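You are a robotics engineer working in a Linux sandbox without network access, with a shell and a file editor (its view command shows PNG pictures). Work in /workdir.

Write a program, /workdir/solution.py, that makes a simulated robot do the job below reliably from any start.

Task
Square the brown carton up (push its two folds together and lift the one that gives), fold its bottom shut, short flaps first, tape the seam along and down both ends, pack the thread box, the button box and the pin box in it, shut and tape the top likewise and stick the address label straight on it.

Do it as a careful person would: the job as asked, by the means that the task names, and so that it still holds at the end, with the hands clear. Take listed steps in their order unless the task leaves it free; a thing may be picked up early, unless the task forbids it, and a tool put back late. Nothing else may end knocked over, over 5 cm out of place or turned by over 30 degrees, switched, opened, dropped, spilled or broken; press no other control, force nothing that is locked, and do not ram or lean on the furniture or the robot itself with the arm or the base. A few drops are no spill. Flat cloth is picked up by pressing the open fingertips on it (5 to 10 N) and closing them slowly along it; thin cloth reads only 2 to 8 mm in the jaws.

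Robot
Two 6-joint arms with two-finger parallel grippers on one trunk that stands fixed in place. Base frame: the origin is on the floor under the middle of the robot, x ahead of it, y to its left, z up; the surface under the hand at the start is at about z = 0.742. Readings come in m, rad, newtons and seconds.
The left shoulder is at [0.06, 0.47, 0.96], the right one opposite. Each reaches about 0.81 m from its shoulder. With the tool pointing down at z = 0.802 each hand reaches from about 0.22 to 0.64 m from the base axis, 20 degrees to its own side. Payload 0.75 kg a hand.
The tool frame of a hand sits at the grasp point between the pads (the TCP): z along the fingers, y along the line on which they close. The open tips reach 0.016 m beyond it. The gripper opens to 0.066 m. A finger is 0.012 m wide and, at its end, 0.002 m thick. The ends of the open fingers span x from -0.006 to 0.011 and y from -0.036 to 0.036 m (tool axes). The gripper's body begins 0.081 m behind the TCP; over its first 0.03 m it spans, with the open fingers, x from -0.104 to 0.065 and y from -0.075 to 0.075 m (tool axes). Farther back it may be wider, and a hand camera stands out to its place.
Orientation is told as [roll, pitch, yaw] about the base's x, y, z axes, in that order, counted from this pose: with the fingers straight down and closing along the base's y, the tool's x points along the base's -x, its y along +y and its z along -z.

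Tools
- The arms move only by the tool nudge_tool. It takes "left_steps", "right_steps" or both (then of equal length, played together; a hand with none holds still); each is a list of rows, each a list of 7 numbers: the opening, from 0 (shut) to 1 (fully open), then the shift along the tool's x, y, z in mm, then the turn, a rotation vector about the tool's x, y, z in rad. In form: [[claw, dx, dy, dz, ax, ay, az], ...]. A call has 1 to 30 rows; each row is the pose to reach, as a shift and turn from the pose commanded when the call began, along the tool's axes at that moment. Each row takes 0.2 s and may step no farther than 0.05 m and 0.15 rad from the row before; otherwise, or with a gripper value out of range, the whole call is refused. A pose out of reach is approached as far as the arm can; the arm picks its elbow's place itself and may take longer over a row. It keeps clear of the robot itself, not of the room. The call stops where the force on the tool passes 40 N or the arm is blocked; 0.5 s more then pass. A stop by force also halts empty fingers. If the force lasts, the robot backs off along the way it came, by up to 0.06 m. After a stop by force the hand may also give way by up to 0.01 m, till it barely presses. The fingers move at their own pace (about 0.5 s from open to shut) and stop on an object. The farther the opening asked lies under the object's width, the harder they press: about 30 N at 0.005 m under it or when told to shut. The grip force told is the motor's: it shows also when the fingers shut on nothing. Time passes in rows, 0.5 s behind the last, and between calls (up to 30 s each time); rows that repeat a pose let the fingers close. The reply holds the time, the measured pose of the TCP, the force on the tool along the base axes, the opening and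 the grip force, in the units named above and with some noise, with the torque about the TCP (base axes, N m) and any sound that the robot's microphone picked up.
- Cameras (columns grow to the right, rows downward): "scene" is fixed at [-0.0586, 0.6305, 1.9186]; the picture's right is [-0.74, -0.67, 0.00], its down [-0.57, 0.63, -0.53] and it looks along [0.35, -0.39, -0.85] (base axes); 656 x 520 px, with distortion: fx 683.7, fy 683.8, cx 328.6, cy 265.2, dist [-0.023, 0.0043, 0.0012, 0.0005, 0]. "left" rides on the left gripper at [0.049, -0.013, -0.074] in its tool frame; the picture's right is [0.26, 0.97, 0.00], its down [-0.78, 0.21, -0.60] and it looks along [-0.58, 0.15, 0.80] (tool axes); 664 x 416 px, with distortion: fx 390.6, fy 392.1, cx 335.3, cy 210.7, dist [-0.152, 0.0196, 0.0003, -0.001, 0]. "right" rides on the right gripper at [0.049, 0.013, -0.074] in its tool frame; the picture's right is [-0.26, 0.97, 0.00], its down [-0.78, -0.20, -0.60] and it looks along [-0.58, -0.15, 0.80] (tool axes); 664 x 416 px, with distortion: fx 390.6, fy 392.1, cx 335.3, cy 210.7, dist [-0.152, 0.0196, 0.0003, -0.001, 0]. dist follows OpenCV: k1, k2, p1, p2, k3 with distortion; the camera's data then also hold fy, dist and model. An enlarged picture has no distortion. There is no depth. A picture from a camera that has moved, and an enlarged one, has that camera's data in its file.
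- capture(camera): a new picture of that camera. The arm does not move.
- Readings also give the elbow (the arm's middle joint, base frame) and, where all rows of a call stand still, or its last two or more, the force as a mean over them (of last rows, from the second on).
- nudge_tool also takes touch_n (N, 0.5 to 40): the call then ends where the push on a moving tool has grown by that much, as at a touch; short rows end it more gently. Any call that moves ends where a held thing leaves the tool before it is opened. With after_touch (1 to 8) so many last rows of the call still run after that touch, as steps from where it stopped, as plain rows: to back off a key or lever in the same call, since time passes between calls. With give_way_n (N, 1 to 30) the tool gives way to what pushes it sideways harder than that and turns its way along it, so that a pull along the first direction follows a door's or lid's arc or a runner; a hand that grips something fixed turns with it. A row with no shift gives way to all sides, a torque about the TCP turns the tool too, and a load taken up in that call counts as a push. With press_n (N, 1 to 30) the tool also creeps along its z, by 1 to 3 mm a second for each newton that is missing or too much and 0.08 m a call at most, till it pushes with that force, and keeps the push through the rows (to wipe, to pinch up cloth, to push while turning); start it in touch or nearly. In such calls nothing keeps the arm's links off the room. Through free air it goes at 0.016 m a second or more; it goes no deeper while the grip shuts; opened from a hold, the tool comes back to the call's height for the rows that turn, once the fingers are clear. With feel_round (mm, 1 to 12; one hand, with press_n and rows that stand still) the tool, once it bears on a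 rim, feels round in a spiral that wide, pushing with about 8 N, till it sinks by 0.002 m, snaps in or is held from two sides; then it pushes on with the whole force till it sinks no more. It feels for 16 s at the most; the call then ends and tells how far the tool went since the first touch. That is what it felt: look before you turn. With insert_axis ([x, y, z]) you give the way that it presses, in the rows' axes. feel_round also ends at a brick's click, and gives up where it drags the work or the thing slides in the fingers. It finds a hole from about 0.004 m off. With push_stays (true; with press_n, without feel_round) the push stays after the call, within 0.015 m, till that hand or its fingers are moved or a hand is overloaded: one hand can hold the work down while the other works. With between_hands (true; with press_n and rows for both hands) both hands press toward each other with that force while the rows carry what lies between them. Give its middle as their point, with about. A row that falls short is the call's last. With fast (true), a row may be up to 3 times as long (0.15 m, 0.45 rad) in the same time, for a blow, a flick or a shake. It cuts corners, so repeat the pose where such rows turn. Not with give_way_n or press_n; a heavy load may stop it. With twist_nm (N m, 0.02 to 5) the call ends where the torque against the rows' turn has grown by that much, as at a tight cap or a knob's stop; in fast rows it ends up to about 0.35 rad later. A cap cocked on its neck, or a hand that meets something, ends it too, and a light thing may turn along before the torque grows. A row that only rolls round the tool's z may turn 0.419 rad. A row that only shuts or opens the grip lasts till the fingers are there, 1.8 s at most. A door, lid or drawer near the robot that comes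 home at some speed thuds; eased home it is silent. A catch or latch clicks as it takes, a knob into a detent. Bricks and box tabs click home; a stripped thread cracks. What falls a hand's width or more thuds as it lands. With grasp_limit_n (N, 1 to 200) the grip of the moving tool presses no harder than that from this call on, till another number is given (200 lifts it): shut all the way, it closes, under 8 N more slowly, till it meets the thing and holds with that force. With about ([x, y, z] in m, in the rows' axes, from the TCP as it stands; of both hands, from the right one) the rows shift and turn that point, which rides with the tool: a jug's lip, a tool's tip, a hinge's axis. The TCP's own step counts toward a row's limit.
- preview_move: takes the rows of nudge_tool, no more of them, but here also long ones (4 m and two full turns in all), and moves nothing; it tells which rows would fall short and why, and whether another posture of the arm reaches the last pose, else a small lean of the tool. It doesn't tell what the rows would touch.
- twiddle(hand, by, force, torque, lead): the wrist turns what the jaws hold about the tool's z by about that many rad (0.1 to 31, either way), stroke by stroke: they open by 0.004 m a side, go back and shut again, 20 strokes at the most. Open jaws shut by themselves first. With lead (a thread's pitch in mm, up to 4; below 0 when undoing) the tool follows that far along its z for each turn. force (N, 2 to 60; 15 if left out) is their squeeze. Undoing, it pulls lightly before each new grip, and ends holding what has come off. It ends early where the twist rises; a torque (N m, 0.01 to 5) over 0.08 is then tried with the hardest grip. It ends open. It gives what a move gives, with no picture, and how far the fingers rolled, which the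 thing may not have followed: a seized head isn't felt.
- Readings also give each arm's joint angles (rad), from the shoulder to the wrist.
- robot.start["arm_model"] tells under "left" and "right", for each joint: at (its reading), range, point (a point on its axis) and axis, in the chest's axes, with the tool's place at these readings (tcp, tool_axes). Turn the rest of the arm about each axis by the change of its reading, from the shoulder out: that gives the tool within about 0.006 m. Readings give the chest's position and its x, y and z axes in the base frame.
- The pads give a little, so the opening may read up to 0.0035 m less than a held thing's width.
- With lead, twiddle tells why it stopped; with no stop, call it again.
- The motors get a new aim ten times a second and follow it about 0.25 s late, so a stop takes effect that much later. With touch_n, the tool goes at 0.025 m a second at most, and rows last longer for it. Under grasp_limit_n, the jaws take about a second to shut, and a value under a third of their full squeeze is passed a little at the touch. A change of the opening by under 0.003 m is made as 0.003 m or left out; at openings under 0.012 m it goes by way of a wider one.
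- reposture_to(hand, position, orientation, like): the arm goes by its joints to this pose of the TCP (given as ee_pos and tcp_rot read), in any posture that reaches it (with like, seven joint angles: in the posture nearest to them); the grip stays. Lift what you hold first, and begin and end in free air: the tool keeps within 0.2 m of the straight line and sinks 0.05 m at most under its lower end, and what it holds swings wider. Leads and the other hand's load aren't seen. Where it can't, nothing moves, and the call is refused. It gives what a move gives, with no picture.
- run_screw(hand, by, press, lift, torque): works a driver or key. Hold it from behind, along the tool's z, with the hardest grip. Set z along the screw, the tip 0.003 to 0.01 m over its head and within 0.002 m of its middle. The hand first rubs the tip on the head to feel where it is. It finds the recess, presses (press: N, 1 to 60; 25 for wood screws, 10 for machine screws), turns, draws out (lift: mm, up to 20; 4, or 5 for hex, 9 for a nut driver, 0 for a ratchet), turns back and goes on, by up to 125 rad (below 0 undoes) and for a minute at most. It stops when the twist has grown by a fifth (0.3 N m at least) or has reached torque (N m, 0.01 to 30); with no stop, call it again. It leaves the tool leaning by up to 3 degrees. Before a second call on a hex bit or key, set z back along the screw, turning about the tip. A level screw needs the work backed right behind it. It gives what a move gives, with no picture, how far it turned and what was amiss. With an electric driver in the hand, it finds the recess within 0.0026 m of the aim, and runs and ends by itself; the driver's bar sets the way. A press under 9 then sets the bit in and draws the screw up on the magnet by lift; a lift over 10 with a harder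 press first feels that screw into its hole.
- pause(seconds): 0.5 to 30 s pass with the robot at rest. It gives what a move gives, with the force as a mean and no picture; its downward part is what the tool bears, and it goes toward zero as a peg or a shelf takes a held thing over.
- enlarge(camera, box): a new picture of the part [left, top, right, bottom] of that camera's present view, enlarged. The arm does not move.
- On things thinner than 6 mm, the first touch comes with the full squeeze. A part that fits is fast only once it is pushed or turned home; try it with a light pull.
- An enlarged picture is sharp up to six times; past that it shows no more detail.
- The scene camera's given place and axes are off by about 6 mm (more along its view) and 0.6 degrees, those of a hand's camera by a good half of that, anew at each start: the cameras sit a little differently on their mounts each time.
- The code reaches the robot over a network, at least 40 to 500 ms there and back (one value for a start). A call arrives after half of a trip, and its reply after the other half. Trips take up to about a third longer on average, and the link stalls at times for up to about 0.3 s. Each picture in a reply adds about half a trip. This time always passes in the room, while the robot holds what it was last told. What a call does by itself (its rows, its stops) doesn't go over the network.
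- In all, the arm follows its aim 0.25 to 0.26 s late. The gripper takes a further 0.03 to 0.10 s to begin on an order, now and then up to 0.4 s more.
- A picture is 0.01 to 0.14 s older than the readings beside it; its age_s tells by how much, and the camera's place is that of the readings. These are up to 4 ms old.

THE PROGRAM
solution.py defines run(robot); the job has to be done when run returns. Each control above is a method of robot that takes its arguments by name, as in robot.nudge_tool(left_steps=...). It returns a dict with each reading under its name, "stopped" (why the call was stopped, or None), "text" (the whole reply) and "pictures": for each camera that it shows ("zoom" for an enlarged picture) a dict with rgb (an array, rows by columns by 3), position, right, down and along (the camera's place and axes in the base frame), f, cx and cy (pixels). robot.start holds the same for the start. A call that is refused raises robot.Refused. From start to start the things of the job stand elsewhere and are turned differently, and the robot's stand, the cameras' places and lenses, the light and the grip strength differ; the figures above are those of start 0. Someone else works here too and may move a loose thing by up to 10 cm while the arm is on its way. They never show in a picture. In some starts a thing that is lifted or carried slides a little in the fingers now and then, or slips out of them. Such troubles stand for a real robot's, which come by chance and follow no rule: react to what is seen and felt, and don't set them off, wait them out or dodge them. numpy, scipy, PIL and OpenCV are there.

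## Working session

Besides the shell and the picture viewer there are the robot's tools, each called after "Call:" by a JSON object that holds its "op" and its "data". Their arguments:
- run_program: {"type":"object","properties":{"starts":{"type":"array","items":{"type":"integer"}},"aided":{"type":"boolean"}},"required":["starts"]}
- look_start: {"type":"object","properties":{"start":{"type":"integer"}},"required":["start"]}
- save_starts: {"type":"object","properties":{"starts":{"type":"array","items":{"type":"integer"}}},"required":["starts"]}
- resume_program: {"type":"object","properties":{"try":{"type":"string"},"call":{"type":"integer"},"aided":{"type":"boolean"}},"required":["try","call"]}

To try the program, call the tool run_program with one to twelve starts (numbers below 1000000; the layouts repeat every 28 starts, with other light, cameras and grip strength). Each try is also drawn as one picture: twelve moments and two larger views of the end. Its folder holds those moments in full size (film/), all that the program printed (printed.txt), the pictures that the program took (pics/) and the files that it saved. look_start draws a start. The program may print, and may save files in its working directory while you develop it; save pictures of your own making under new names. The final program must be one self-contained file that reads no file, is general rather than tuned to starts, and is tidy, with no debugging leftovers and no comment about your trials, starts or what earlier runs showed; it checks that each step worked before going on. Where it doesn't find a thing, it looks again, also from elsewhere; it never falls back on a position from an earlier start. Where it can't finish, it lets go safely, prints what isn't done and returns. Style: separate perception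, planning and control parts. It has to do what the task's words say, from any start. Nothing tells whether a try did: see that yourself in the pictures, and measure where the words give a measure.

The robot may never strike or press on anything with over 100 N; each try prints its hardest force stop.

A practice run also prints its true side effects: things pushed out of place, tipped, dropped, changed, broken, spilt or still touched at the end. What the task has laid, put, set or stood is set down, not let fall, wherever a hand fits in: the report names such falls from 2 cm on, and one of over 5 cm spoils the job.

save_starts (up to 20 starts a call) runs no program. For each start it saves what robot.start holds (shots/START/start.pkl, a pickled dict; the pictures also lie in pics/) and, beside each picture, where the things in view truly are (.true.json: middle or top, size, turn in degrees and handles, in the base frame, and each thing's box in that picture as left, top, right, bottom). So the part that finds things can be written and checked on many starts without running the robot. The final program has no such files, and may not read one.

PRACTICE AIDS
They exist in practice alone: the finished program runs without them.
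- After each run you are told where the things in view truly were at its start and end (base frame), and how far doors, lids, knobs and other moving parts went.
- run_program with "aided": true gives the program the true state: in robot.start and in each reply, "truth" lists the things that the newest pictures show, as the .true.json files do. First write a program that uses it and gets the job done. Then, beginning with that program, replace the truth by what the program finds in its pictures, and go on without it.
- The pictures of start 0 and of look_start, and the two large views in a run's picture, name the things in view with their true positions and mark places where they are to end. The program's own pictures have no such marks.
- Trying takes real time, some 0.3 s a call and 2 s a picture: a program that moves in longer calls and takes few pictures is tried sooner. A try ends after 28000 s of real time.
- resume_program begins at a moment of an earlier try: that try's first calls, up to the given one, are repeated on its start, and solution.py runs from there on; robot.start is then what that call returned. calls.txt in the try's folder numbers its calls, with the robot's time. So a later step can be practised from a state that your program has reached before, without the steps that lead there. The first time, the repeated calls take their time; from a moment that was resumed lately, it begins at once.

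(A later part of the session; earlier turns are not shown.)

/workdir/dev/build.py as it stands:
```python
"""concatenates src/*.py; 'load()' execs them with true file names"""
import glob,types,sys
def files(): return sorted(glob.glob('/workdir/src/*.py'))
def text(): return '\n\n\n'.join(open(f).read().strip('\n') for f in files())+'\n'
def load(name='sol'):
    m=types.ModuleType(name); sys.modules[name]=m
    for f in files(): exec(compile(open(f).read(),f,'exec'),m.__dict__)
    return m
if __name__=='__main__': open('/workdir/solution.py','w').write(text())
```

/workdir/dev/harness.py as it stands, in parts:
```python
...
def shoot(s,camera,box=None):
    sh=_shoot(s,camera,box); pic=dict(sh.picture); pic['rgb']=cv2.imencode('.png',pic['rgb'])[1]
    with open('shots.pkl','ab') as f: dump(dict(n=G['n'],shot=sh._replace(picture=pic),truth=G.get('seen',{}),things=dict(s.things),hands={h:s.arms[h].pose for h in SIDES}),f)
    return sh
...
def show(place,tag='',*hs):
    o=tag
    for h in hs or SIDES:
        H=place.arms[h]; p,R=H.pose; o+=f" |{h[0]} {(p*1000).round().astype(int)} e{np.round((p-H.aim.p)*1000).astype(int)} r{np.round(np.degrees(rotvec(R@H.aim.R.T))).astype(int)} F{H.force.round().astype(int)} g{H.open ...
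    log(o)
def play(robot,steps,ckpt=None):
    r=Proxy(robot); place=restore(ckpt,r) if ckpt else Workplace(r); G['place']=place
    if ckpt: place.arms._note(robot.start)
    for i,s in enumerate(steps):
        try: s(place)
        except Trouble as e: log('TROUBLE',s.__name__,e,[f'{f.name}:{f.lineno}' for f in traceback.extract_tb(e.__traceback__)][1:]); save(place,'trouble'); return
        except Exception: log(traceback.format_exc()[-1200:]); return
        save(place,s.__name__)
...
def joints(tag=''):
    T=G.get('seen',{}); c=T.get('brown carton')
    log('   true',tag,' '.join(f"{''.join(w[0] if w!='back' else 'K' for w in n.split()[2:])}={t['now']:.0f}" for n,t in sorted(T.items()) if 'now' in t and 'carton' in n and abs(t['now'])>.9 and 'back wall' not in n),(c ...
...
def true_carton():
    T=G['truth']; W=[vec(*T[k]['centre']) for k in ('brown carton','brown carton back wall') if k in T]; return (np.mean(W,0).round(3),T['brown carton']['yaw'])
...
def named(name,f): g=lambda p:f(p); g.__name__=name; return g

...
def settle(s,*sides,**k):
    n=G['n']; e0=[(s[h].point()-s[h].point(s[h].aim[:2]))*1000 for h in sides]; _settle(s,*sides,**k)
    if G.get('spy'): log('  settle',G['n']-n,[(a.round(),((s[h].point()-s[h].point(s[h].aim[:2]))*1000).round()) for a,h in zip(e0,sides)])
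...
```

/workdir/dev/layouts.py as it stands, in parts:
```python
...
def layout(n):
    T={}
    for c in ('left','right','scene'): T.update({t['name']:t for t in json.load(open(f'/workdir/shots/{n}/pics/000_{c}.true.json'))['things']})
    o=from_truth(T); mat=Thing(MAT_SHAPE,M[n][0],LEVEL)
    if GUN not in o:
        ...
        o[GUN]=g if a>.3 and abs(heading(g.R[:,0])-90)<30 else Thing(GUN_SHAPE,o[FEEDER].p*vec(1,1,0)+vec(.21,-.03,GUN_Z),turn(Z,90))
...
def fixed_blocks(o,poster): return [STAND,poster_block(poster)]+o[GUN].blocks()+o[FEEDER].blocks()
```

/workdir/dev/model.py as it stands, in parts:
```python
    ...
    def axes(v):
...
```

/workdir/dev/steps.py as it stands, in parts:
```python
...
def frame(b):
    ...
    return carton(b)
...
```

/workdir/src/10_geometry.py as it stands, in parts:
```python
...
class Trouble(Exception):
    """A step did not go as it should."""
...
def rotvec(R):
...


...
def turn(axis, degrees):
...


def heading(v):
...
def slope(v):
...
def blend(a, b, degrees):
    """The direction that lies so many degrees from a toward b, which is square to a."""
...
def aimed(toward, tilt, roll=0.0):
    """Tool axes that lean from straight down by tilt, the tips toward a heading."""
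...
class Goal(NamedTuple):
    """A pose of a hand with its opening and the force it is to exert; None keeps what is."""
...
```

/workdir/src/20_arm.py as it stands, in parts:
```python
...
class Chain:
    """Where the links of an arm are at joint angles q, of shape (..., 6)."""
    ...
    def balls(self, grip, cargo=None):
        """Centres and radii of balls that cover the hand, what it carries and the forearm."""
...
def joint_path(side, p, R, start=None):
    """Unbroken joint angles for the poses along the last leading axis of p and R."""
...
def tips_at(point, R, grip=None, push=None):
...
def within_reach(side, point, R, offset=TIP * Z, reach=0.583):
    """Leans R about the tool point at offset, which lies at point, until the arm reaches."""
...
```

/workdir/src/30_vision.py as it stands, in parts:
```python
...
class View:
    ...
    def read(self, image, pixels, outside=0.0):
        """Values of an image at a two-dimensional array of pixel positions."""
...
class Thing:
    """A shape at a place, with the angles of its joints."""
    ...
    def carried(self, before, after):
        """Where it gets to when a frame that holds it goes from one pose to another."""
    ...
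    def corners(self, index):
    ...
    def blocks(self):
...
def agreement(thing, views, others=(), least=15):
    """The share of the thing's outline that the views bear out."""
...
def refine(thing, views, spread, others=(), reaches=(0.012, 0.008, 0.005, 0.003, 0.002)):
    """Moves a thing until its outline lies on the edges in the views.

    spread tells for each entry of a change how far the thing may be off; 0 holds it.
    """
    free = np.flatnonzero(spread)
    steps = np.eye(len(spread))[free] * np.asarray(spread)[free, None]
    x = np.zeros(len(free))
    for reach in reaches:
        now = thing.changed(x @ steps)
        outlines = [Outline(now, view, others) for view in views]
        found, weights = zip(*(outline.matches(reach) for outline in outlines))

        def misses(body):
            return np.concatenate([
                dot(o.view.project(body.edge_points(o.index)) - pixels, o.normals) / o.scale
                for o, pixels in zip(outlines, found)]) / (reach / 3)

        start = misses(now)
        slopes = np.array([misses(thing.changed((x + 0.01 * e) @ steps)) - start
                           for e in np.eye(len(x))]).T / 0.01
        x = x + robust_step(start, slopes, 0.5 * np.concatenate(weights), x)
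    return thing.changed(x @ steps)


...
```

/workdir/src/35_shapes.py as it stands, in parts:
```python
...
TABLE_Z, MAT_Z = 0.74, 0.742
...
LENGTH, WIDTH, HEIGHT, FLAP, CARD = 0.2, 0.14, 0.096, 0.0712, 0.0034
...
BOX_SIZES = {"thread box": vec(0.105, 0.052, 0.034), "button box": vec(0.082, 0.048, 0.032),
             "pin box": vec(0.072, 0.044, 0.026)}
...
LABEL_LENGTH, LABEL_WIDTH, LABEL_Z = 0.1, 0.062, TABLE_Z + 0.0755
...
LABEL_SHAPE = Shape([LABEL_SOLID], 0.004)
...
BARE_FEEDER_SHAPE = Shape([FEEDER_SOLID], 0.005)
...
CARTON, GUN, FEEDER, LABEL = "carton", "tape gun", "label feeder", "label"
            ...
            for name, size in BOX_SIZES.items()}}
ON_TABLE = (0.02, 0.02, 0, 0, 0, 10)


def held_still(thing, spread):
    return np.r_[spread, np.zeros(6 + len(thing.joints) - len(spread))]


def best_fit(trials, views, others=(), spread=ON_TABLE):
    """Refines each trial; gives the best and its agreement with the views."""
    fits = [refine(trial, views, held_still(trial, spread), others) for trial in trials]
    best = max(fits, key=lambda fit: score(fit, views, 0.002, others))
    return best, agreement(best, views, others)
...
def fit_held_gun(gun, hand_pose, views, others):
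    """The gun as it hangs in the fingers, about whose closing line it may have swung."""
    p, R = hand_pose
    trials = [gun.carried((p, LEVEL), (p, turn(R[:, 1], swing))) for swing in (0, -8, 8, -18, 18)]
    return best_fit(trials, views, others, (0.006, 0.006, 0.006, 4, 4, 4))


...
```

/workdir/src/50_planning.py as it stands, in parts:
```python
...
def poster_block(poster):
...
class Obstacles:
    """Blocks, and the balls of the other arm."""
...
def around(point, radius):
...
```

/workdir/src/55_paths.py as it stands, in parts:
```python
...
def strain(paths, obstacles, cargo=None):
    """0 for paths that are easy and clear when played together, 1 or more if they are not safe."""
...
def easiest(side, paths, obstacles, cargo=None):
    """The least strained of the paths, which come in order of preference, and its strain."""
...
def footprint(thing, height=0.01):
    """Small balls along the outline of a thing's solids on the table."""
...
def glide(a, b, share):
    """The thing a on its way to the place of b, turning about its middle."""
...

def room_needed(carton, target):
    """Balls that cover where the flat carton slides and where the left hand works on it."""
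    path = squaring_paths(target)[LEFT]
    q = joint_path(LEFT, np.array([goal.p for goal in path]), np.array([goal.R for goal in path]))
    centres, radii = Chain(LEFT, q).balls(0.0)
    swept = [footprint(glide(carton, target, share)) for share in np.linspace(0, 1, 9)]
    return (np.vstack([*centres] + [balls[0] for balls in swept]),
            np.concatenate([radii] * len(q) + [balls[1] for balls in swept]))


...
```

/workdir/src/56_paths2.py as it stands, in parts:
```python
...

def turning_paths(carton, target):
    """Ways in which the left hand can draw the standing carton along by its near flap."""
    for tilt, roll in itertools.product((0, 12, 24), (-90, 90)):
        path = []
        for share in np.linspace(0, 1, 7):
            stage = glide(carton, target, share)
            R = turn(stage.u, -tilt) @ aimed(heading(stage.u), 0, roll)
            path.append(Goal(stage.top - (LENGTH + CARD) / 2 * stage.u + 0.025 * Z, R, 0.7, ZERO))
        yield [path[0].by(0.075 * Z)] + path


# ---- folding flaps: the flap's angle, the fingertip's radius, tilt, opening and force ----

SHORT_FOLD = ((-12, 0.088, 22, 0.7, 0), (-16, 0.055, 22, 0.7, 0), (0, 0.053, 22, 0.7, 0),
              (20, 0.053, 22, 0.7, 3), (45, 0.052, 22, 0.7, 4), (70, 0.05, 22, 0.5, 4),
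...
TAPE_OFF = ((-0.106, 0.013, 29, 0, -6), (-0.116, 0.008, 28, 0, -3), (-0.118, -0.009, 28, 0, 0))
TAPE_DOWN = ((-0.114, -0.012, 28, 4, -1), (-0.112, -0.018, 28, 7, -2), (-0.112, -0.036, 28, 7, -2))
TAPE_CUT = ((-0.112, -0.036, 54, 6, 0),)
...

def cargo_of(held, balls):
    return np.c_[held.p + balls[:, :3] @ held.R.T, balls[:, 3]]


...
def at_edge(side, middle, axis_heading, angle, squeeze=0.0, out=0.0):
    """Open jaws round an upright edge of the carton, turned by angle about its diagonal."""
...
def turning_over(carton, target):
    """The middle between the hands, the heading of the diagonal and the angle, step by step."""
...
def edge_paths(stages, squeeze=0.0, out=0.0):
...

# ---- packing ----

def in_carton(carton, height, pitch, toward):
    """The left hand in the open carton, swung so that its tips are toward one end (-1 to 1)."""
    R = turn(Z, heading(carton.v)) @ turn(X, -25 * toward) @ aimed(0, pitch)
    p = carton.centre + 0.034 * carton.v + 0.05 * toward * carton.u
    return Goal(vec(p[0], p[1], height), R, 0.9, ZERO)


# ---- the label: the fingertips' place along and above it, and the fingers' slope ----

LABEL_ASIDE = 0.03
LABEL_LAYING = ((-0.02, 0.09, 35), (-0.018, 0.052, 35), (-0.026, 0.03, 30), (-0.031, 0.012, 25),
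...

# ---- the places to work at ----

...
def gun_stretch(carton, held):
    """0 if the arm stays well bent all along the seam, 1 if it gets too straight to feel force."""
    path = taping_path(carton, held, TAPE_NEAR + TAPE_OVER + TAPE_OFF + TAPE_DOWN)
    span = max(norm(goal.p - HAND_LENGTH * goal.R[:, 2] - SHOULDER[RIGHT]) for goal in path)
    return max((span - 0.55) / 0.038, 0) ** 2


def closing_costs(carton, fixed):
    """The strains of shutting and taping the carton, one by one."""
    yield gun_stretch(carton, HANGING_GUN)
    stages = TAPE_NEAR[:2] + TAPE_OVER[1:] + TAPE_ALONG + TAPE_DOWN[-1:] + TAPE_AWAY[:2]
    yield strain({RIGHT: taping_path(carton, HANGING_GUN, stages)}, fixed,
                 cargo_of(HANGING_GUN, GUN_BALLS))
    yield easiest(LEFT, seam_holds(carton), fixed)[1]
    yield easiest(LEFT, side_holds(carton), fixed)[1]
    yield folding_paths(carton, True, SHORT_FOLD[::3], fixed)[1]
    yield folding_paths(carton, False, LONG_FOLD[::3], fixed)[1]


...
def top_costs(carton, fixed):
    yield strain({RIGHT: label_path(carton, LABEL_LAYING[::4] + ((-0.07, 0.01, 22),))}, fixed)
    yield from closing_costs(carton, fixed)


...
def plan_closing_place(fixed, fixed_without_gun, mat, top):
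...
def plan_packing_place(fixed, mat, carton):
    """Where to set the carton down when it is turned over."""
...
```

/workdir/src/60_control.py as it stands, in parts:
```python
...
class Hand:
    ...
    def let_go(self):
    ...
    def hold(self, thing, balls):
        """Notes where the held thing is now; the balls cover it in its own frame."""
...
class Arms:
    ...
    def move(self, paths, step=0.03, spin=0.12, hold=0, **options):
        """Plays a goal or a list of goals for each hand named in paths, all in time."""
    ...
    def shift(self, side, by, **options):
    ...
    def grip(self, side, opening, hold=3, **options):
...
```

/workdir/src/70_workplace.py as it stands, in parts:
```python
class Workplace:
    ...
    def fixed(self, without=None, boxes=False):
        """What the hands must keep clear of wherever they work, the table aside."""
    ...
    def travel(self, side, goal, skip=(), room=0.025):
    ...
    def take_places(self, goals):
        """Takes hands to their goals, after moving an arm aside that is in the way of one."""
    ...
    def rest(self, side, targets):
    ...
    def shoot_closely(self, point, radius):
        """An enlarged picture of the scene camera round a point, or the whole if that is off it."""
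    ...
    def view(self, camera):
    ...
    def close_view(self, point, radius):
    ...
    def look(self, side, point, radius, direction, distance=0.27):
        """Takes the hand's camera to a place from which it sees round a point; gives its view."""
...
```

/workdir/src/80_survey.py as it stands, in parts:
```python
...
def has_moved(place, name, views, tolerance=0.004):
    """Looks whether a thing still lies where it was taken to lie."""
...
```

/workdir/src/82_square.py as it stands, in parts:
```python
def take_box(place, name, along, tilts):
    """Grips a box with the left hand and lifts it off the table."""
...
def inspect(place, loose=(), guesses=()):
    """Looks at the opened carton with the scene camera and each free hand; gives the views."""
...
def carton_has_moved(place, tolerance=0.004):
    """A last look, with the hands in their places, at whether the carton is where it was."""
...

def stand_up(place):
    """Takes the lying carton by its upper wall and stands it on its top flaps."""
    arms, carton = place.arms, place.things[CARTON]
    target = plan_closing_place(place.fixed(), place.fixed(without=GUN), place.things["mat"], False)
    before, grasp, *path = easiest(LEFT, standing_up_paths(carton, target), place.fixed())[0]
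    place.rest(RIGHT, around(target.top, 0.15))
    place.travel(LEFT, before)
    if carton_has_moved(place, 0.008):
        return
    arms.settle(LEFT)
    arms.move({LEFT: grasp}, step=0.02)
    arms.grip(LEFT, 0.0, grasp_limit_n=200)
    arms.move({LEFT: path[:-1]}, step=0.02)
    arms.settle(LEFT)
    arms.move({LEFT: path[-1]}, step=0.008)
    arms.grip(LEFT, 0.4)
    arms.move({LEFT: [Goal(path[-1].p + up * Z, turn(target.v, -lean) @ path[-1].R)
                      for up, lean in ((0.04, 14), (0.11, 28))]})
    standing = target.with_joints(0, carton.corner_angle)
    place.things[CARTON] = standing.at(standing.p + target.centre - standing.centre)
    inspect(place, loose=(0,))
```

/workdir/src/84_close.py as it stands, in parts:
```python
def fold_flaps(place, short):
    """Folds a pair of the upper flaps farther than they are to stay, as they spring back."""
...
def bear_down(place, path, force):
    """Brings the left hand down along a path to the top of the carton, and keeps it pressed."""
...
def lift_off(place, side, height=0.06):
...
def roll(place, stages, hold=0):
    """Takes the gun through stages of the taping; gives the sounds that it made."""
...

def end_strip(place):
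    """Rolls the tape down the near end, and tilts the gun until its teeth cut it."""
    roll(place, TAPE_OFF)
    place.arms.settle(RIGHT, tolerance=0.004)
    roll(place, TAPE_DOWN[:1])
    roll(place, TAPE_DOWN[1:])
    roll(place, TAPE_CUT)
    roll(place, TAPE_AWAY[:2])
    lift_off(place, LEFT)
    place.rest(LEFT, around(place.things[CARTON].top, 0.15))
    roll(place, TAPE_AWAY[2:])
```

```bash
cd /workdir; python3 - <<'E'
def sub(p,a,b):
    s=open(p).read(); assert a in s,(p,a); open(p,'w').write(s.replace(a,b))
# generalised refine
sub('src/30_vision.py','''    spread tells for each entry of a change how far the thing may be off; 0 holds it.
    """
    free = np.flatnonzero(spread)
    steps = np.eye(len(spread))[free] * np.asarray(spread)[free, None]
    x = np.zeros(len(free))
''','''    spread tells for each entry of a change how far the thing may be off, where 0 holds it; or
    it lists whole changes by which the thing may be off.
    """
    steps = np.diag(spread)[np.flatnonzero(spread)] if np.ndim(spread) == 1 else np.array(spread)
    x = np.zeros(len(steps))
''')
sub('src/35_shapes.py','''def held_still(thing, spread):
    return np.r_[spread, np.zeros(6 + len(thing.joints) - len(spread))]


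def best_fit(trials, views, others=(), spread=ON_TABLE):
    """Refines each trial; gives the best and its agreement with the views."""
    fits = [refine(trial, views, held_still(trial, spread), others) for trial in trials]
''','''def on_table(thing):
    return np.r_[0.02, 0.02, 0, 0, 0, 10, np.zeros(len(thing.joints))]


def in_hand(hand_pose, slides, swings):
    """How far a held thing may have slid along and swung about each of the tool's axes."""
    p, R = hand_pose

    def spread(thing):
        return ([np.r_[slide * axis, ZERO] for slide, axis in zip(slides, R.T)]
                + [swing * np.r_[np.radians(np.cross(axis, thing.p - p)), axis]
                   for swing, axis in zip(swings, R.T)])
    return spread


def best_fit(trials, views, others=(), spread=on_table):
    """Refines each trial; gives the best and its agreement with the views."""
    fits = [refine(trial, views, spread(trial), others) for trial in trials]
''')
sub('src/35_shapes.py','ON_TABLE = (0.02, 0.02, 0, 0, 0, 10)\n','')
sub('src/35_shapes.py','''    return best_fit(trials, views, others, (0.006, 0.006, 0.006, 4, 4, 4))
''','''    return best_fit(trials, views, others, in_hand(hand_pose, (0.004, 0.001, 0.004), (0.7, 4, 0.7)))


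def fit_held_label(label, hand_pose, views, others):
    """The label as it lies between the pads, were it not to droop; and its agreement."""
    tips = (hand_pose[0] + TIP * hand_pose[1][:, 2], hand_pose[1])
    across, normal = label.R[:, 1], label.R[:, 2]
    trials = [label.carried((tips[0], LEVEL), (tips[0], turn(across, droop) @ turn(normal, skew)))
              for droop in (0, 10, 22) for skew in (0, -10, 10)]
    seen, fit = best_fit(trials, views, others, in_hand(tips, (0.004, 0.001, 0.004), (6, 6, 1)))
    flat = rot(np.cross(seen.R[:, 2], normal))
    return seen.carried((tips[0], LEVEL), (tips[0], flat)), fit
''')
# paths
s=open('src/56_paths2.py').read()
old=s[s.index("LABEL_ASIDE = "):s.index("# ---- the places to work at")]
new='''LABEL_ASIDE, LABEL_PINCH = 0.032, vec(0.015 - LABEL_LENGTH / 2, 0, 0)
LABEL_LAYING = ((-0.02, 0.09, 35), (-0.018, 0.052, 35), (-0.026, 0.03, 30), (-0.031, 0.012, 25),
                (-0.033, 0.006, 22))
LABEL_LEAVING = ((-0.033, 0.01, 22), (-0.072, 0.01, 22), (-0.085, 0.05, 30))
LABEL_BALLS = np.array([(0.015, 0, 0, 0.04)])


def pinched_label(roll):
    """The label in the frame of a hand that has pinched its end."""
    return Thing(LABEL_SHAPE, -LABEL_PINCH, LEVEL).carried(tips_at(ZERO, aimed(0, 90, roll))[:2], HOME)


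def label_grasps(feeder):
    """Paths on which the fingers close on the label's free end and peel it off the feeder."""
    ahead, point = feeder.R[:, 0], feeder.point(LABEL_PINCH)
    for tilt in (45, 40, 34, 28):
        goal = tips_at(point, aimed(heading(ahead), tilt, -90), 1.0, ZERO)
        yield [goal.by(0.05 * Z), goal, goal.by(0.002 * Z, grip=0.3)] + [
            goal.by(up * Z + on * ahead, grip=0.0)
            for up, on in ((0.006, 0), (0.02, 0), (0.05, 0.012), (0.08, 0.03), (0.13, 0.04))]


def label_path(carton, held, stages, grip=0.0):
    """Goals for the hand that holds the label, which lies as held in its frame."""
    path = []
    for along, above, rise in stages:
        R = carton.R @ turn(Y, rise) @ held.R.T
        point = carton.top + carton.R @ vec(along, LABEL_ASIDE, above + 0.002)
        path.append(Goal(point - R @ held.point(LABEL_PINCH), R, grip, ZERO))
    return path


def wiping_paths(carton):
    """Paths on which the left hand's shut tips come down on the middle of the label."""
    point = carton.top + carton.R @ vec(-0.005, LABEL_ASIDE + 0.002, 0.002)
    for swing in (0, -12, 12):
        R = within_reach(LEFT, point + 0.05 * Z + 0.04 * carton.u,
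                         aimed(heading(-carton.v) + swing, 40, -90))
        goal = tips_at(point, R, 0.0, ZERO)
        yield [goal.by(0.05 * Z), goal]


'''
s=s.replace(old,new)
s=s.replace("label_path(carton, LABEL_LAYING[::4] + ((-0.07, 0.01, 22),))","label_path(carton, pinched_label(-90), LABEL_LAYING[::4] + LABEL_LEAVING)")
old=s[s.index("TAPE_DOWN = "):s.index("def cargo_of")]
new='''TAPE_PRESS = ((-0.113, -0.011, 28, 5, -1),)
TAPE_TAIL = 0.04
TAPE_AWAY = ((-0.13, -0.02, 50, 0, 0), (-0.13, 0.04, 58, 0, 0), (-0.1, 0.065, 62, 0, 0))


'''
s=s.replace(old,new).replace("TAPE_OFF + TAPE_DOWN)","TAPE_OFF + TAPE_PRESS)").replace("TAPE_ALONG + TAPE_DOWN[-1:] + TAPE_AWAY[:2]","TAPE_ALONG + TAPE_PRESS + TAPE_AWAY[:2]")
old=s[s.index("# ---- packing ----"):s.index("def in_carton")]
new='''# ---- packing: the end that a box goes to, the hand's tilt at the table and in the carton, and
# the least height of the hand there ----

PACKING = {"thread box": (1, -6, 16, 0.818), "button box": (-1, -18, 16, 0.818),
           "pin box": (0, -12, 20, 0.807)}
FLOOR_Z = MAT_Z + 2 * CARD


'''
s=s.replace(old,new)
s=s.replace('''# ---- the label: the''','''def packing_path(carton, held, name):
    """The left hand's way down into the carton until the box nears the floor, and out again."""
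    toward, _, pitch, lowest = PACKING[name]
    down = in_carton(carton, 0, pitch, toward)
    height = max(lowest, FLOOR_Z - held.carried(HOME, down[:2]).corners(0)[:, 2].min())
    way_in = ((1.01, pitch + 15, 0), (0.93, pitch, 0), (0.87, pitch - 5, 0),
              (max(0.845, height + 0.015), pitch - 3, 0.3 * toward),
              (height + 0.008, pitch, toward), (height, pitch, toward))
    way_out = ((height + 0.025, pitch, 0.8 * toward), (0.88, pitch, 0.3 * toward),
               (0.95, pitch + 10, 0), (1.0, pitch + 15, 0))
    return [[in_carton(carton, *stage)._replace(grip=None) for stage in way]
            for way in (way_in, way_out)]


# ---- the label: the''')
open('src/56_paths2.py','w').write(s)

s=open('src/84_close.py').read()
s=s[:s.index("def end_strip")]+'''def end_strip(place):
    """Rolls the tape down the near end, and tilts the gun until its teeth cut it.

    Pressed on that end, the gun turns in the fingers and prises them open: the wider they are,
    the lower the roller is.
    """
    arms, hand = place.arms, place.arms[RIGHT]
    roll(place, TAPE_OFF)
    arms.settle(RIGHT, tolerance=0.004)
    opening = hand.opening
    roll(place, TAPE_PRESS)
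    along, _, rise, inward, down = TAPE_PRESS[0]
    sunk = np.interp(hand.opening - opening, (0, 0.0011, 0.0035), (0.004, 0.016, 0.03))
    above = min(sunk - TAPE_TAIL, -0.012)
    print("prised", hand.opening - opening, above)
    roll(place, [(along, above, rise, inward, down)])
    cut = any("snap" in roll(place, [(along, above, rise, inward, 0)]) for rise in (44, 52, 60, 68))
    roll(place, TAPE_AWAY[:2])
    lift_off(place, LEFT)
    place.rest(LEFT, around(place.things[CARTON].top, 0.15))
    roll(place, TAPE_AWAY[2:])
    print("cut", cut)
'''
open('src/84_close.py','w').write(s)

open('src/86_pack.py','w').write('''def turn_over(place):
    """Squeezes the carton between two opposite upright edges and turns it about that diagonal."""
    arms, carton = place.arms, place.things[CARTON]
    target = plan_packing_place(place.fixed(boxes=True), place.things["mat"], carton)
    stages = turning_over(carton, target)
    place.take_places({side: at_edge(side, *stages[0], out=0.045) for side in SIDES})
    if carton_has_moved(place):
        return
    arms.move(edge_paths(stages[:1], out=0.012))
    arms.settle(*SIDES)
    arms.move(edge_paths(stages[:1]), step=0.004)
    arms.move(edge_paths(stages[:1], 9), hold=2)
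    arms.move(edge_paths(stages, 9), step=0.012, spin=0.07)
    arms.move(edge_paths(stages[-1:]), step=0.01)
    arms.move(edge_paths(stages[-1:], out=0.05), step=0.01)
    place.things[CARTON] = target
    inspect(place)


def pack(place, name):
    """Takes a box by one end, lowers it into the carton until it nears the floor and lets go."""
    arms, hand, size = place.arms, place.arms[LEFT], BOX_SIZES[name]
    place.rest(RIGHT, around(place.things[CARTON].top, 0.15))
    take_box(place, name, size[0] / 2 - 0.018, range(PACKING[name][1], 22, 4))
    arms.shift(LEFT, 0.04 * Z, step=0.015)
    way_in, way_out = packing_path(place.things[CARTON], hand.held, name)
    place.travel(LEFT, way_in[0])
    while carton_has_moved(place):
        way_in, way_out = packing_path(place.things[CARTON], hand.held, name)
        place.travel(LEFT, way_in[0])
    arms.settle(LEFT)
    arms.move({LEFT: way_in[1:3]}, step=0.02)
    arms.move({LEFT: way_in[3:]}, step=0.008, spin=0.06)
    arms.grip(LEFT, min(1.0, (size[1] + 0.012) / JAW))
    hand.let_go()
    arms.move({LEFT: way_out}, step=0.02)
    place.look(LEFT, place.things[CARTON].centre - 0.03 * Z, 0.08, -Z, 0.3)


def draw_along(place, target):
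    """Pinches the near short flap of the open carton and draws the carton to the target."""
    arms, carton = place.arms, place.things[CARTON]
    above, *path = easiest(LEFT, turning_paths(carton, target), place.fixed())[0]
    place.rest(RIGHT, around(target.top, 0.15))
    place.travel(LEFT, above)
    if carton_has_moved(place):
        return
    arms.settle(LEFT)
    arms.move({LEFT: path[0]}, step=0.015)
    arms.grip(LEFT, 0.0, hold=4, grasp_limit_n=200)
    arms.move({LEFT: [goal.by(0.004 * Z, grip=0.0) for goal in path] + [path[-1].by(grip=0.0)]},
              step=0.012, spin=0.06)
    arms.grip(LEFT, 0.6)
    arms.shift(LEFT, 0.08 * Z)
    place.things[CARTON] = glide(carton, target, 1)
    inspect(place)


def take_label(place):
    """Pinches the label's free end and peels it off the feeder."""
    arms, hand = place.arms, place.arms[RIGHT]
    above, goal, *path = easiest(RIGHT, label_grasps(place.things[FEEDER]),
                                 place.fixed(without=FEEDER))[0]
    place.take_places({RIGHT: above})
    if has_moved(place, FEEDER, [place.view(RIGHT), place.close_view(goal.p, 0.14)], 0.002):
        return
    arms.settle(RIGHT)
    arms.move({RIGHT: goal}, step=0.01)
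    arms.settle(RIGHT)
    arms.move({RIGHT: path[0]}, hold=2, grasp_limit_n=200)
    arms.move({RIGHT: path[1]}, hold=4)
    arms.move({RIGHT: path[2:]}, step=0.005)
    hand.hold(pinched_label(-90).carried(HOME, hand.pose), LABEL_BALLS)
    feeder = place.things[FEEDER]
    place.things[FEEDER] = Thing(BARE_FEEDER_SHAPE, feeder.p, feeder.R)


def lay_label(place):
    """Lays the label on the carton; the left hand holds it while the right lets go, and wipes."""
    arms, hand, carton = place.arms, place.arms[RIGHT], place.things[CARTON]
    place.take_places({RIGHT: label_path(carton, hand.held, LABEL_LAYING)[0]})
    expected = hand.held.carried(HOME, hand.pose)
    views = [place.look(LEFT, expected.p, 0.06, vec(0.1, -0.6, -1), 0.22), place.close_view(expected.p, 0.12)]
    label, fit = fit_held_label(expected, hand.pose, views, list(place.things.values()))
    print("label", fit, (expected.R.T @ (label.p - expected.p)).round(4), np.degrees(rotvec(expected.R.T @ label.R)).round(1))
    if fit < 0.4:
        raise Trouble("the label is not in the hand")
    hand.hold(label, LABEL_BALLS)
    while carton_has_moved(place):
        place.travel(RIGHT, label_path(place.things[CARTON], hand.held, LABEL_LAYING)[0])
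    carton, held = place.things[CARTON], hand.held
    path = label_path(carton, held, LABEL_LAYING)
    arms.move({RIGHT: path[0]}, step=0.01)
    arms.settle(RIGHT)
    arms.move({RIGHT: path[1:]}, step=0.006, spin=0.06)
    hand.let_go()
    wipe = easiest(LEFT, wiping_paths(carton), place.fixed())[0]
    place.travel(LEFT, wipe[0], room=0.012)
    bear_down(place, wipe, 12)
    leave = label_path(carton, held, LABEL_LEAVING, 0.15)
    arms.move({RIGHT: leave[0]}, step=0.004, hold=3)
    arms.move({RIGHT: leave[1]}, step=0.004)
    arms.move({LEFT: wipe[1].by(-0.035 * carton.u, push=-8 * Z)}, step=0.005)
    arms.move({RIGHT: leave[2]}, step=0.01)
    arms.move({LEFT: wipe[1].by(0.047 * carton.u, push=-8 * Z)}, step=0.005)
    lift_off(place, LEFT)
    for side in SIDES:
        place.rest(side, around(carton.top, 0.15))
    place.close_view(carton.top, 0.14)
''')
sub('src/82_square.py','plan_closing_place(place.fixed(), place.fixed(without=GUN), place.things["mat"], False)','closing_place(place, False)')
sub('src/82_square.py','def stand_up(place):','''def closing_place(place, top):
    return plan_closing_place(place.fixed(boxes=True), place.fixed(without=GUN),
                              place.things["mat"], top)


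def stand_up(place):''')
sub('src/55_paths.py','''def room_needed''','''def room_needed''')
E
cat > /tmp/r.py <<'E'
import sys; sys.path.insert(0,'/workdir/dev')
from layouts import *
print(pinched_label(-90).p,pinched_label(-90).R)
for n in range(28):
    o,mat,poster=layout(n); t=time.time()
    fx=Obstacles(fixed_blocks(o,poster)); fw=Obstacles([STAND,poster_block(poster)]+o[FEEDER].blocks()); ff=Obstacles([STAND,poster_block(poster)]+o[GUN].blocks())
    P,c=easiest(RIGHT,label_grasps(o[FEEDER]),ff)
    c0=plan_closing_place(fx,fw,mat,False); p=plan_packing_place(fx,mat,c0); c1=plan_closing_place(fx,fw,mat,True)
    print(n,f'label {c:.2f} tilt {90+slope(P[0].R[:,2]):.0f} wipe {easiest(LEFT,wiping_paths(c1),fx)[1]:.2f} turn {easiest(LEFT,turning_paths(p,c1),fx)[1]:.2f} glide gap {min(fx.gap(*footprint(glide(p,c1,s))) for s in np.linspace(0,1,9)):.3f}',end=' | ' if n%2==0 else '\n')
E
python3 /tmp/r.py
cat > solution.py <<'E'
import sys; sys.path.insert(0,'/workdir/dev')
from harness import *
G['spy']=1
def turn_top(p): draw_along(p,closing_place(p,True))
def short(p): fold_flaps(p,True)
def long(p): fold_flaps(p,False)
def run(robot): play(robot,[turn_over]+[named('pack_'+b.split()[0],lambda p,b=b:pack(p,b)) for b in PACKING]+[turn_top,short,long],'071_start13/put_gun')
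E
```

```text
[-0.    -0.     0.051] [[-0. -1. -0.]
 [-0.  0. -1.]
 [ 1.  0. -0.]]
0 label 0.04 tilt 34 wipe 0.00 turn 0.00 glide gap 0.028 | 1 label 0.04 tilt 34 wipe 0.00 turn 0.00 glide gap 0.027
2 label 0.05 tilt 34 wipe 0.00 turn 0.00 glide gap 0.072 | 3 label 0.06 tilt 28 wipe 0.00 turn 0.00 glide gap 0.056
4 label 0.00 tilt 45 wipe 0.00 turn 0.78 glide gap 0.077 | 5 label 0.10 tilt 40 wipe 0.00 turn 0.00 glide gap 0.050
6 label 0.04 tilt 34 wipe 0.00 turn 0.00 glide gap 0.004 | 7 label 0.18 tilt 28 wipe 0.00 turn 0.00 glide gap 0.009
8 label 0.00 tilt 45 wipe 0.00 turn 20.00 glide gap 0.029 | 9 label 0.04 tilt 34 wipe 0.00 turn 0.00 glide gap 0.038
10 label 0.18 tilt 28 wipe 0.00 turn 0.00 glide gap 0.032 | 11 label 0.04 tilt 34 wipe 0.00 turn 0.00 glide gap 0.039
12 label 0.10 tilt 28 wipe 0.00 turn 0.00 glide gap 0.071 | 13 label 0.04 tilt 34 wipe 0.00 turn 0.00 glide gap 0.026
14 label 0.16 tilt 28 wipe 0.00 turn 0.00 glide gap 0.016 | 15 label 0.04 tilt 34 wipe 0.00 turn 0.01 glide gap 0.077
16 label 0.04 tilt 34 wipe 0.00 turn 0.00 glide gap 0.022 | 17 label 0.04 tilt 34 wipe 0.00 turn 0.00 glide gap 0.020
18 label 0.08 tilt 28 wipe 0.00 turn 0.00 glide gap 0.060 | 19 label 0.05 tilt 34 wipe 0.00 turn 0.00 glide gap 0.060
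20 label 0.04 tilt 34 wipe 0.00 turn 0.00 glide gap 0.045 | 21 label 0.00 tilt 45 wipe 0.00 turn 20.00 glide gap 0.016
22 label 0.04 tilt 34 wipe 0.00 turn 0.00 glide gap 0.041 | 23 label 0.04 tilt 34 wipe 0.00 turn 0.00 glide gap 0.064
24 label 0.00 tilt 45 wipe 0.00 turn 20.00 glide gap 0.019 | 25 label 0.10 tilt 45 wipe 0.00 turn 0.04 glide gap 0.060
26 label 0.05 tilt 34 wipe 0.00 turn 0.00 glide gap 0.085 | 27 label 0.03 tilt 40 wipe 0.00 turn 0.00 glide gap 0.041
```

```bash
cd /workdir; python3 - <<'E'
def sub(p,a,b):
    s=open(p).read(); assert a in s,(p,a); open(p,'w').write(s.replace(a,b))
s=open('src/56_paths2.py').read()
old=s[s.index("def turning_paths"):s.index("# ---- folding flaps")]
new='''def turning_paths(carton, target):
    """Ways in which the left hand can turn the open carton by its near flap and draw it along."""
    for (tilt, lean), roll in itertools.product(((0, 0), (12, 0), (12, 15), (12, 28)), (-90, 90)):
        path = []
        for share in np.linspace(0, 1, 9):
            stage = glide(carton, target, min(1.3 * share, 1))
            top = carton.top + share ** 2 * (target.top - carton.top)
            hinge = top - (LENGTH + CARD) / 2 * stage.u - SHORT_FLAP_DROP * Z
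            R = turn(stage.u, -tilt) @ aimed(heading(stage.u), share ** 2 * lean, roll)
            path.append(Goal(hinge + 0.029 * blend(Z, -stage.u, share ** 2 * lean), R, 0.7, ZERO))
        yield [path[0].by(0.075 * Z)] + path


'''
open('src/56_paths2.py','w').write(s.replace(old,new))
sub('src/86_pack.py',"    arms.shift(LEFT, 0.08 * Z)\n    place.things[CARTON] = glide","    arms.shift(LEFT, -0.08 * path[-1].R[:, 2])\n    place.things[CARTON] = glide")
E
cat > /tmp/r.py <<'E'
import sys; sys.path.insert(0,'/workdir/dev')
from layouts import *
for n in (0,3,4,7,8,10,12,13,14,21,24,25):
    o,mat,poster=layout(n); t=time.time()
    fx=Obstacles(fixed_blocks(o,poster)); fw=Obstacles([STAND,poster_block(poster)]+o[FEEDER].blocks()); ff=Obstacles([STAND,poster_block(poster)]+o[GUN].blocks())
    c0=plan_closing_place(fx,fw,mat,False); p=plan_packing_place(fx,mat,c0); c1=plan_closing_place(fx,fw,mat,True)
    P=next(label_grasps(o[FEEDER])); q=joint_path(RIGHT,np.array([g.p for g in P]),np.array([g.R for g in P]))
    print(n,[round(float(strain({RIGHT:P},ff)),2) for P in label_grasps(o[FEEDER])],q[1].round(2),q[:,4].min().round(2),ff.gap(*Chain(RIGHT,q).balls(1.)).min().round(3),[round(float(strain({LEFT:P},fx)),1) for P in turning_paths(p,c1)])
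E
python3 /tmp/r.py
```

```text
0 [1.08, 0.25, 0.0, 0.0] [ 1.18  0.22  2.49 -1.49  0.71  0.93] 0.71 -0.001 [0.0, 0.0, 0.0, 0.0, 0.0, 0.0, 0.0, 0.0]
3 [1.35, 0.46, 0.09, 0.0] [ 1.25  0.18  2.56 -1.48  0.73  0.99] 0.73 -0.003 [0.0, 0.0, 0.0, 0.0, 0.0, 0.0, 0.0, 0.0]
4 [0.0, 0.0, 0.0, 0.01] [ 0.75  0.11  2.71 -2.15  0.56  1.18] 0.41 0.034 [0.9, 0.9, 0.7, 0.7, 0.7, 0.7, 0.7, 0.7]
7 [0.45, 0.48, 0.66, 0.12] [ 0.6   0.25  2.43 -2.63  0.35  1.26] 0.15 0.108 [0.0, 1.2, 20.0, 20.0, 20.0, 20.0, 20.0, 20.0]
8 [0.0, 0.0, 0.0, 0.0] [ 0.83  0.19  2.54 -2.    0.53  1.03] 0.44 0.054 [20.0, 20.0, 20.0, 20.0, 20.0, 20.0, 20.0, 20.0]
10 [2.46, 1.53, 0.64, 0.12] [ 1.32  0.19  2.53 -1.42  0.76  0.97] 0.76 -0.011 [0.0, 0.0, 0.0, 0.0, 0.0, 0.0, 0.0, 0.0]
12 [1.82, 1.11, 0.4, 0.04] [ 1.13  0.03  2.84 -1.79  0.69  1.2 ] 0.63 -0.007 [0.0, 0.0, 0.0, 0.0, 0.0, 0.0, 0.0, 0.0]
13 [0.84, 0.17, 0.0, 0.0] [ 1.28  0.47  1.98 -0.91  1.09  0.78] 1.09 0.002 [0.0, 0.0, 0.0, 0.0, 0.0, 0.0, 0.0, 0.0]
14 [2.34, 1.45, 0.59, 0.1] [ 1.37  0.32  2.29 -1.25  0.82  0.82] 0.82 -0.011 [0.0, 0.0, 0.0, 0.0, 0.0, 0.0, 0.1, 0.0]
21 [0.0, 0.01, 0.1, 0.06] [ 0.74  0.17  2.57 -2.33  0.46  1.16] 0.3 0.058 [20.0, 20.0, 20.0, 20.0, 20.0, 20.0, 20.0, 20.0]
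24 [0.0, 0.0, 0.0, 0.0] [ 0.9   0.25  2.42 -1.77  0.56  0.9 ] 0.53 0.062 [20.0, 20.0, 20.0, 20.0, 20.0, 20.0, 20.0, 20.0]
25 [0.1, 0.14, 0.28, 0.39] [ 0.67  0.06  2.8  -2.58  0.53  1.36] 0.23 0.018 [0.9, 0.9, 0.0, 0.0, 0.0, 0.0, 0.0, 0.0]
```

```bash
cd /workdir; python3 - <<'E'
def sub(p,a,b):
    s=open(p).read(); assert a in s,(p,a); open(p,'w').write(s.replace(a,b))
sub('src/56_paths2.py',"for (tilt, lean), roll in itertools.product(((0, 0), (12, 0), (12, 15), (12, 28)), (-90, 90)):","for lean, roll in itertools.product((0, 12, 24, 36), (-90, 90)):")
sub('src/56_paths2.py',"R = turn(stage.u, -tilt) @ aimed(heading(stage.u), share ** 2 * lean, roll)","R = aimed(heading(stage.u), share ** 2 * lean, roll)")
E
sed -i 's/    print(n,\[round(float(strain({RIGHT.*round(3),/    print(n,/' /tmp/r.py; python3 /tmp/r.py
```

```text
0 [0.0, 0.0, 0.0, 0.0, 0.0, 0.0, 0.2, 0.0]
3 [0.0, 0.0, 0.0, 0.0, 0.0, 0.0, 0.8, 0.0]
4 [0.9, 0.9, 0.0, 0.0, 0.0, 0.0, 0.0, 0.0]
7 [0.0, 1.2, 0.0, 1.2, 0.0, 1.2, 0.0, 1.2]
8 [20.0, 20.0, 0.1, 1.0, 0.1, 1.0, 0.1, 1.0]
10 [0.0, 0.0, 0.0, 0.0, 0.0, 0.0, 0.5, 0.0]
12 [0.0, 0.0, 0.0, 0.0, 0.0, 0.0, 0.0, 0.0]
13 [0.0, 0.0, 0.0, 0.0, 0.0, 0.0, 0.8, 0.0]
14 [0.0, 0.0, 0.0, 0.0, 0.0, 0.0, 2.8, 0.0]
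21 [20.0, 20.0, 0.1, 1.0, 0.1, 1.0, 0.1, 1.0]
24 [20.0, 20.0, 0.1, 1.0, 0.1, 1.0, 0.1, 1.0]
25 [0.9, 0.9, 0.0, 0.0, 0.0, 0.0, 0.0, 0.0]
```

Call:
{"op": "resume_program", "data": {"try": "071_start13", "call": 323, "aided": true}}

```text
start 13: the program ran to its end; ended at 847 s after 33 calls; force stops 0; side effects: none; picture: runs/072_start13/film.png
truly, at the start (base frame, m): brown carton middle [0.397, 0.148, 0.744], turned 2.0 degrees; thread box middle [0.38, 0.367, 0.757], turned -45.0 degrees; brown carton inside top [0.398, 0.106, 0.815], turned 2.0 degrees; button box middle [0.61, 0.355, 0.756], turned -111.0 degrees; pin box middle [0.405, 0.516, 0.753], turned 100.0 degrees; address label middle [0.338, -0.191, 0.815], turned -117.0 degrees; brown carton left bottom flap middle [0.369, 0.067, 0.75], turned to 0.0 degrees (shut 90.0, open 0.0); brown carton front bottom flap middle [0.399, 0.064, 0.744], turned to 0.0 degrees (shut 90.0, open 0.0); brown carton left wall middle [0.367, 0.147, 0.75], turned to 2.0 degrees (shut 90.0, open 0.0); label feeder middle [0.368, -0.206, 0.777], turned -117.0 degrees; brown carton left top flap middle [0.364, 0.227, 0.75], turned to 0.0 degrees (shut 90.0, open 0.0); brown carton front top flap middle [0.394, 0.232, 0.744], turned to 0.0 degrees (shut 90.0, open 0.0); brown carton back top flap middle [0.534, 0.236, 0.753], turned to 0.0 degrees (shut 90.0, open 0.0); brown carton back bottom flap middle [0.539, 0.068, 0.753], turned to 0.0 degrees (shut 90.0, open 0.0); brown carton back wall middle [0.536, 0.152, 0.753], turned to 178.0 degrees (shut 90.0, open 0.0); brown carton right bottom flap middle [0.569, 0.073, 0.746], turned to -0.0 degrees (shut 90.0, open 0.0)
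truly, at the end (base frame, m): brown carton middle [0.383, -0.1, 0.861], turned -27.0 degrees; thread box middle [0.32, 0.381, 0.757], turned 14.0 degrees; brown carton inside top [0.416, -0.036, 0.903], turned -27.0 degrees; button box middle [0.595, 0.389, 0.756], turned -171.0 degrees; pin box middle [0.405, 0.516, 0.753], turned 100.0 degrees; address label middle [0.338, -0.191, 0.815], turned -117.0 degrees; brown carton front bottom flap middle [0.399, -0.068, 0.909], turned to 90.2 degrees (shut 90.0, open 0.0); brown carton left bottom flap middle [0.357, -0.006, 0.905], turned to 90.0 degrees (shut 90.0, open 0.0); brown carton back bottom flap middle [0.432, -0.004, 0.909], turned to 90.3 degrees (shut 90.0, open 0.0); brown carton back wall middle [0.448, 0.028, 0.861], turned to 90.3 degrees (shut 90.0, open 0.0); brown carton left wall middle [0.325, 0.01, 0.861], turned to 89.7 degrees (shut 90.0, open 0.0); label feeder middle [0.368, -0.206, 0.777], turned -117.0 degrees; brown carton right bottom flap middle [0.475, -0.065, 0.905], turned to 90.0 degrees (shut 90.0, open 0.0); brown carton front top flap middle [0.384, -0.099, 0.777], turned to 0.6 degrees (shut 90.0, open 0.0); brown carton back top flap middle [0.448, 0.028, 0.777], turned to 0.9 degrees (shut 90.0, open 0.0); brown carton left top flap middle [0.325, 0.01, 0.781], turned to -0.0 degrees (shut 90.0, open 0.0)
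truly, parts that move: brown carton left bottom flap turns from 90 (shut) to 0 (open) degrees: 0 at the start, 0 to 90 on the way, 90 at the end; brown carton front bottom flap turns from 90 (shut) to 0 (open) degrees: 0 at the start, 0 to 90.3 on the way, 90.2 at the end; brown carton left wall turns from 90 (shut) to 0 (open) degrees: 2 at the start, 2 to 89.8 on the way, 89.7 at the end; brown carton left top flap turns from 90 (shut) to 0 (open) degrees: 0 at the start, 0 to 0 on the way, -0 at the end; brown carton front top flap turns from 90 (shut) to 0 (open) degrees: 0 at the start, 0 to 1.8 on the way, 0.6 at the end; brown carton back top flap turns from 90 (shut) to 0 (open) degrees: 0 at the start, -0.2 to 1.1 on the way, 0.9 at the end; brown carton back bottom flap turns from 90 (shut) to 0 (open) degrees: 0 at the start, 0 to 90.4 on the way, 90.3 at the end; brown carton back wall turns from 90 (shut) to 0 (open) degrees: 178 at the start, 90.2 to 178 on the way, 90.3 at the end
```

```bash
cd /workdir; dev/L 1 'settle' 50
```

```text
== 072_start13
[328] track [ 0.417 -0.031  0.861] -30 [90. 84. 90. 91. 90.] 0.76
[328]    true (array([ 0.416, -0.03 ,  0.861]), -29.0) Kbf=90 fbf=90 lbf=90 lw=90 rbf=90 rw=90 ([0.38, -0.092, 0.861], -29.0, 90)
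[346] track [ 0.412 -0.005  0.792] -123 [92. -9.  1.  5. -0.] 0.27
[346]    true (array([ 0.416, -0.036,  0.861]), -27.0) Kbf=90 fbf=90 lbf=90 lw=90 rbf=90 ([0.383, -0.1, 0.861], -27.0, 90)
[351] track [ 0.41  -0.005  0.792] -123 [91. -4.  4. -2.  2.] 0.32
[351]    true (array([ 0.416, -0.036,  0.861]), -27.0) Kbf=90 fbf=90 lbf=90 lw=90 rbf=90 ([0.383, -0.1, 0.861], -27.0, 90)
[356] track [0.403 0.001 0.792] -117 [89.  3.  2. 10.  4.] 0.26
[356]    true (array([ 0.416, -0.036,  0.861]), -27.0) Kbf=90 fbf=90 lbf=90 lw=90 rbf=90 ([0.383, -0.1, 0.861], -27.0, 90)
[356] TROUBLE turn_over the carton does not look as it should ['turn_over:17', 'inspect:103']
[356] CKPT trouble t=0 real=194
```

```bash
cd /workdir; cat > solution.py <<'E'
import sys; sys.path.insert(0,'/workdir/dev')
from harness import *
def S(p,tag):
    p.shoot_closely(p.things[CARTON].centre,.2); show(p,tag); joints(str(true_carton()))
def flip(place):
    arms, carton = place.arms, place.things[CARTON]
    target = plan_packing_place(place.fixed(boxes=True), place.things["mat"], carton)
    stages = turning_over(carton, target)
    place.take_places({side: at_edge(side, *stages[0], out=0.045) for side in SIDES})
    arms.move(edge_paths(stages[:1], out=0.012))
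    arms.settle(*SIDES); S(place,'near'); place.shoot(LEFT); place.shoot(RIGHT)
    arms.move(edge_paths(stages[:1]), step=0.004); S(place,'at')
    arms.move(edge_paths(stages[:1], 9), hold=2); S(place,'sq'); place.shoot(LEFT); place.shoot(RIGHT)
    arms.move(edge_paths(stages[:2], 9), step=0.012, spin=0.07); S(place,'up')
    arms.move(edge_paths(stages[2:3], 9), step=0.012, spin=0.07); S(place,'up')
def run(robot): play(robot,[flip],'071_start13/put_gun')
E
grep -v "^\s*$" runs/048_start15/log.txt | cut -c1-200 | head -24
```

```text
[261] near l p[0.3776 0.0993 0.8568] e[-1  1 -2] r[0 0 0] F[ 6 -4 -7] g46 | r p[ 0.4715 -0.14    0.8622] e[ 1 -1  1] r[0 0 0] F[14  6 -5] g47 | 
       Kbf=90 fbf=90 lbf=90 lw=89 rbf=90 ([0.382, -0.081, 0.861], -32.0, 90)
     [('right bottom flap', [0.477, -0.056, 0.905]), ('left bottom flap', [0.365, 0.014, 0.905])]
CKPT near call 261
[264] squeeze l p[0.3834 0.0871 0.8564] e[ 0  0 -2] r[0 0 0] F[-2  8 -3] g47 | r p[ 0.4745 -0.136   0.8643] e[ 8 -8  3] r[ 0  0 -1] F[  6 -10  -3] g46 | 
       Kbf=90 fbf=90 lbf=90 lw=89 rbf=90 rw=89 ([0.385, -0.086, 0.862], -30.0, 90)
     [('right bottom flap', [0.479, -0.057, 0.907]), ('left bottom flap', [0.364, 0.009, 0.906])]
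[266] 4 l p[0.3804 0.0875 0.9141] e[-3  0 -4] r[0 0 0] F[-4 11 -9] g47 | r p[ 0.4732 -0.1354  0.9233] e[ 7 -7  2] r[ 0  0 -1] F[ 6 -9 -5] g46 | 
       Kbf=90 fbf=90 lbf=90 lw=89 rbf=90 rw=89 ([0.383, -0.086, 0.922], -30.0, 91)
     [('right bottom flap', [0.478, -0.056, 0.966]), ('left bottom flap', [0.363, 0.009, 0.965])]
[268] 9 l p[0.3745 0.0928 0.9255] e[-7 -3 -5] r[ 1  0 -1] F[-3  6  4] g47 | r p[ 0.4602 -0.1308  0.9368] e[ 3 -3  5] r[ 1 -1  0] F[ 5 -7  5] g46 | 
       Kbf=90 fbf=90 lbf=90 lw=89 rbf=90 rw=89 ([0.386, -0.078, 0.886], -39.0, 53)
     [('right bottom flap', [0.417, -0.074, 0.99]), ('left bottom flap', [0.326, -0.001, 0.928])]
   ! 269 ['stopped in row 1 (left hand): the held thing left the tool; the commanded pose is now the measured one']
[270] 13 l p[0.3736 0.0931 0.925 ] e[0 0 0] r[0 0 0] F[-3  2  1] g46 | r p[ 0.4602 -0.1319  0.9361] e[0 0 0] r[0 0 0] F[0 0 0] g45 | 
       Kbf=90 fbf=90 lbf=90 lw=89 rbf=90 rw=89 ([0.386, -0.079, 0.886], -39.0, 53)
     [('right bottom flap', [0.417, -0.075, 0.99]), ('left bottom flap', [0.325, -0.002, 0.928])]
[272] 17 l p[0.4    0.1129 0.906 ] e[ 4  6 -8] r[1 2 2] F[ -2  12 -11] g46 | r p[ 0.4709 -0.1271  0.9257] e[ 10 -10  12] r[ 1 -2 -1] F[  4 -12  -3] g45 | 
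       Kbf=90 fbf=90 ftf=1 lbf=90 lw=89 rbf=90 rw=89 ([0.487, -0.038, 0.87], -100.0, 70)
     [('right bottom flap', [0.393, -0.088, 0.894]), ('left bottom flap', [0.414, 0.025, 0.827])]
[274] 22 l p[0.4044 0.1215 0.8845] e[11 10 -3] r[0 1 3] F[10  6 -6] g46 | r p[ 0.4555 -0.1157  0.8917] e[ 6 -5  4] r[ 0 -1  0] F[15 -5 -3] g46 | 
       Kbf=90 Ktf=1 fbf=90 ftf=1 lbf=90 lw=89 rbf=90 rw=89 ([0.497, -0.019, 0.876], -107.0, 101)
     [('right bottom flap', [0.416, -0.071, 0.826]), ('left bottom flap', [0.455, 0.055, 0.812])]
[276] 25 l p[0.4035 0.1199 0.8178] e[10  9  0] r[0 0 3] F[ 2 12  5] g47 | r p[ 0.4565 -0.1148  0.8245] e[ 7 -4  7] r[ 0 -2  1] F[  2 -13   4] g46 | 
```

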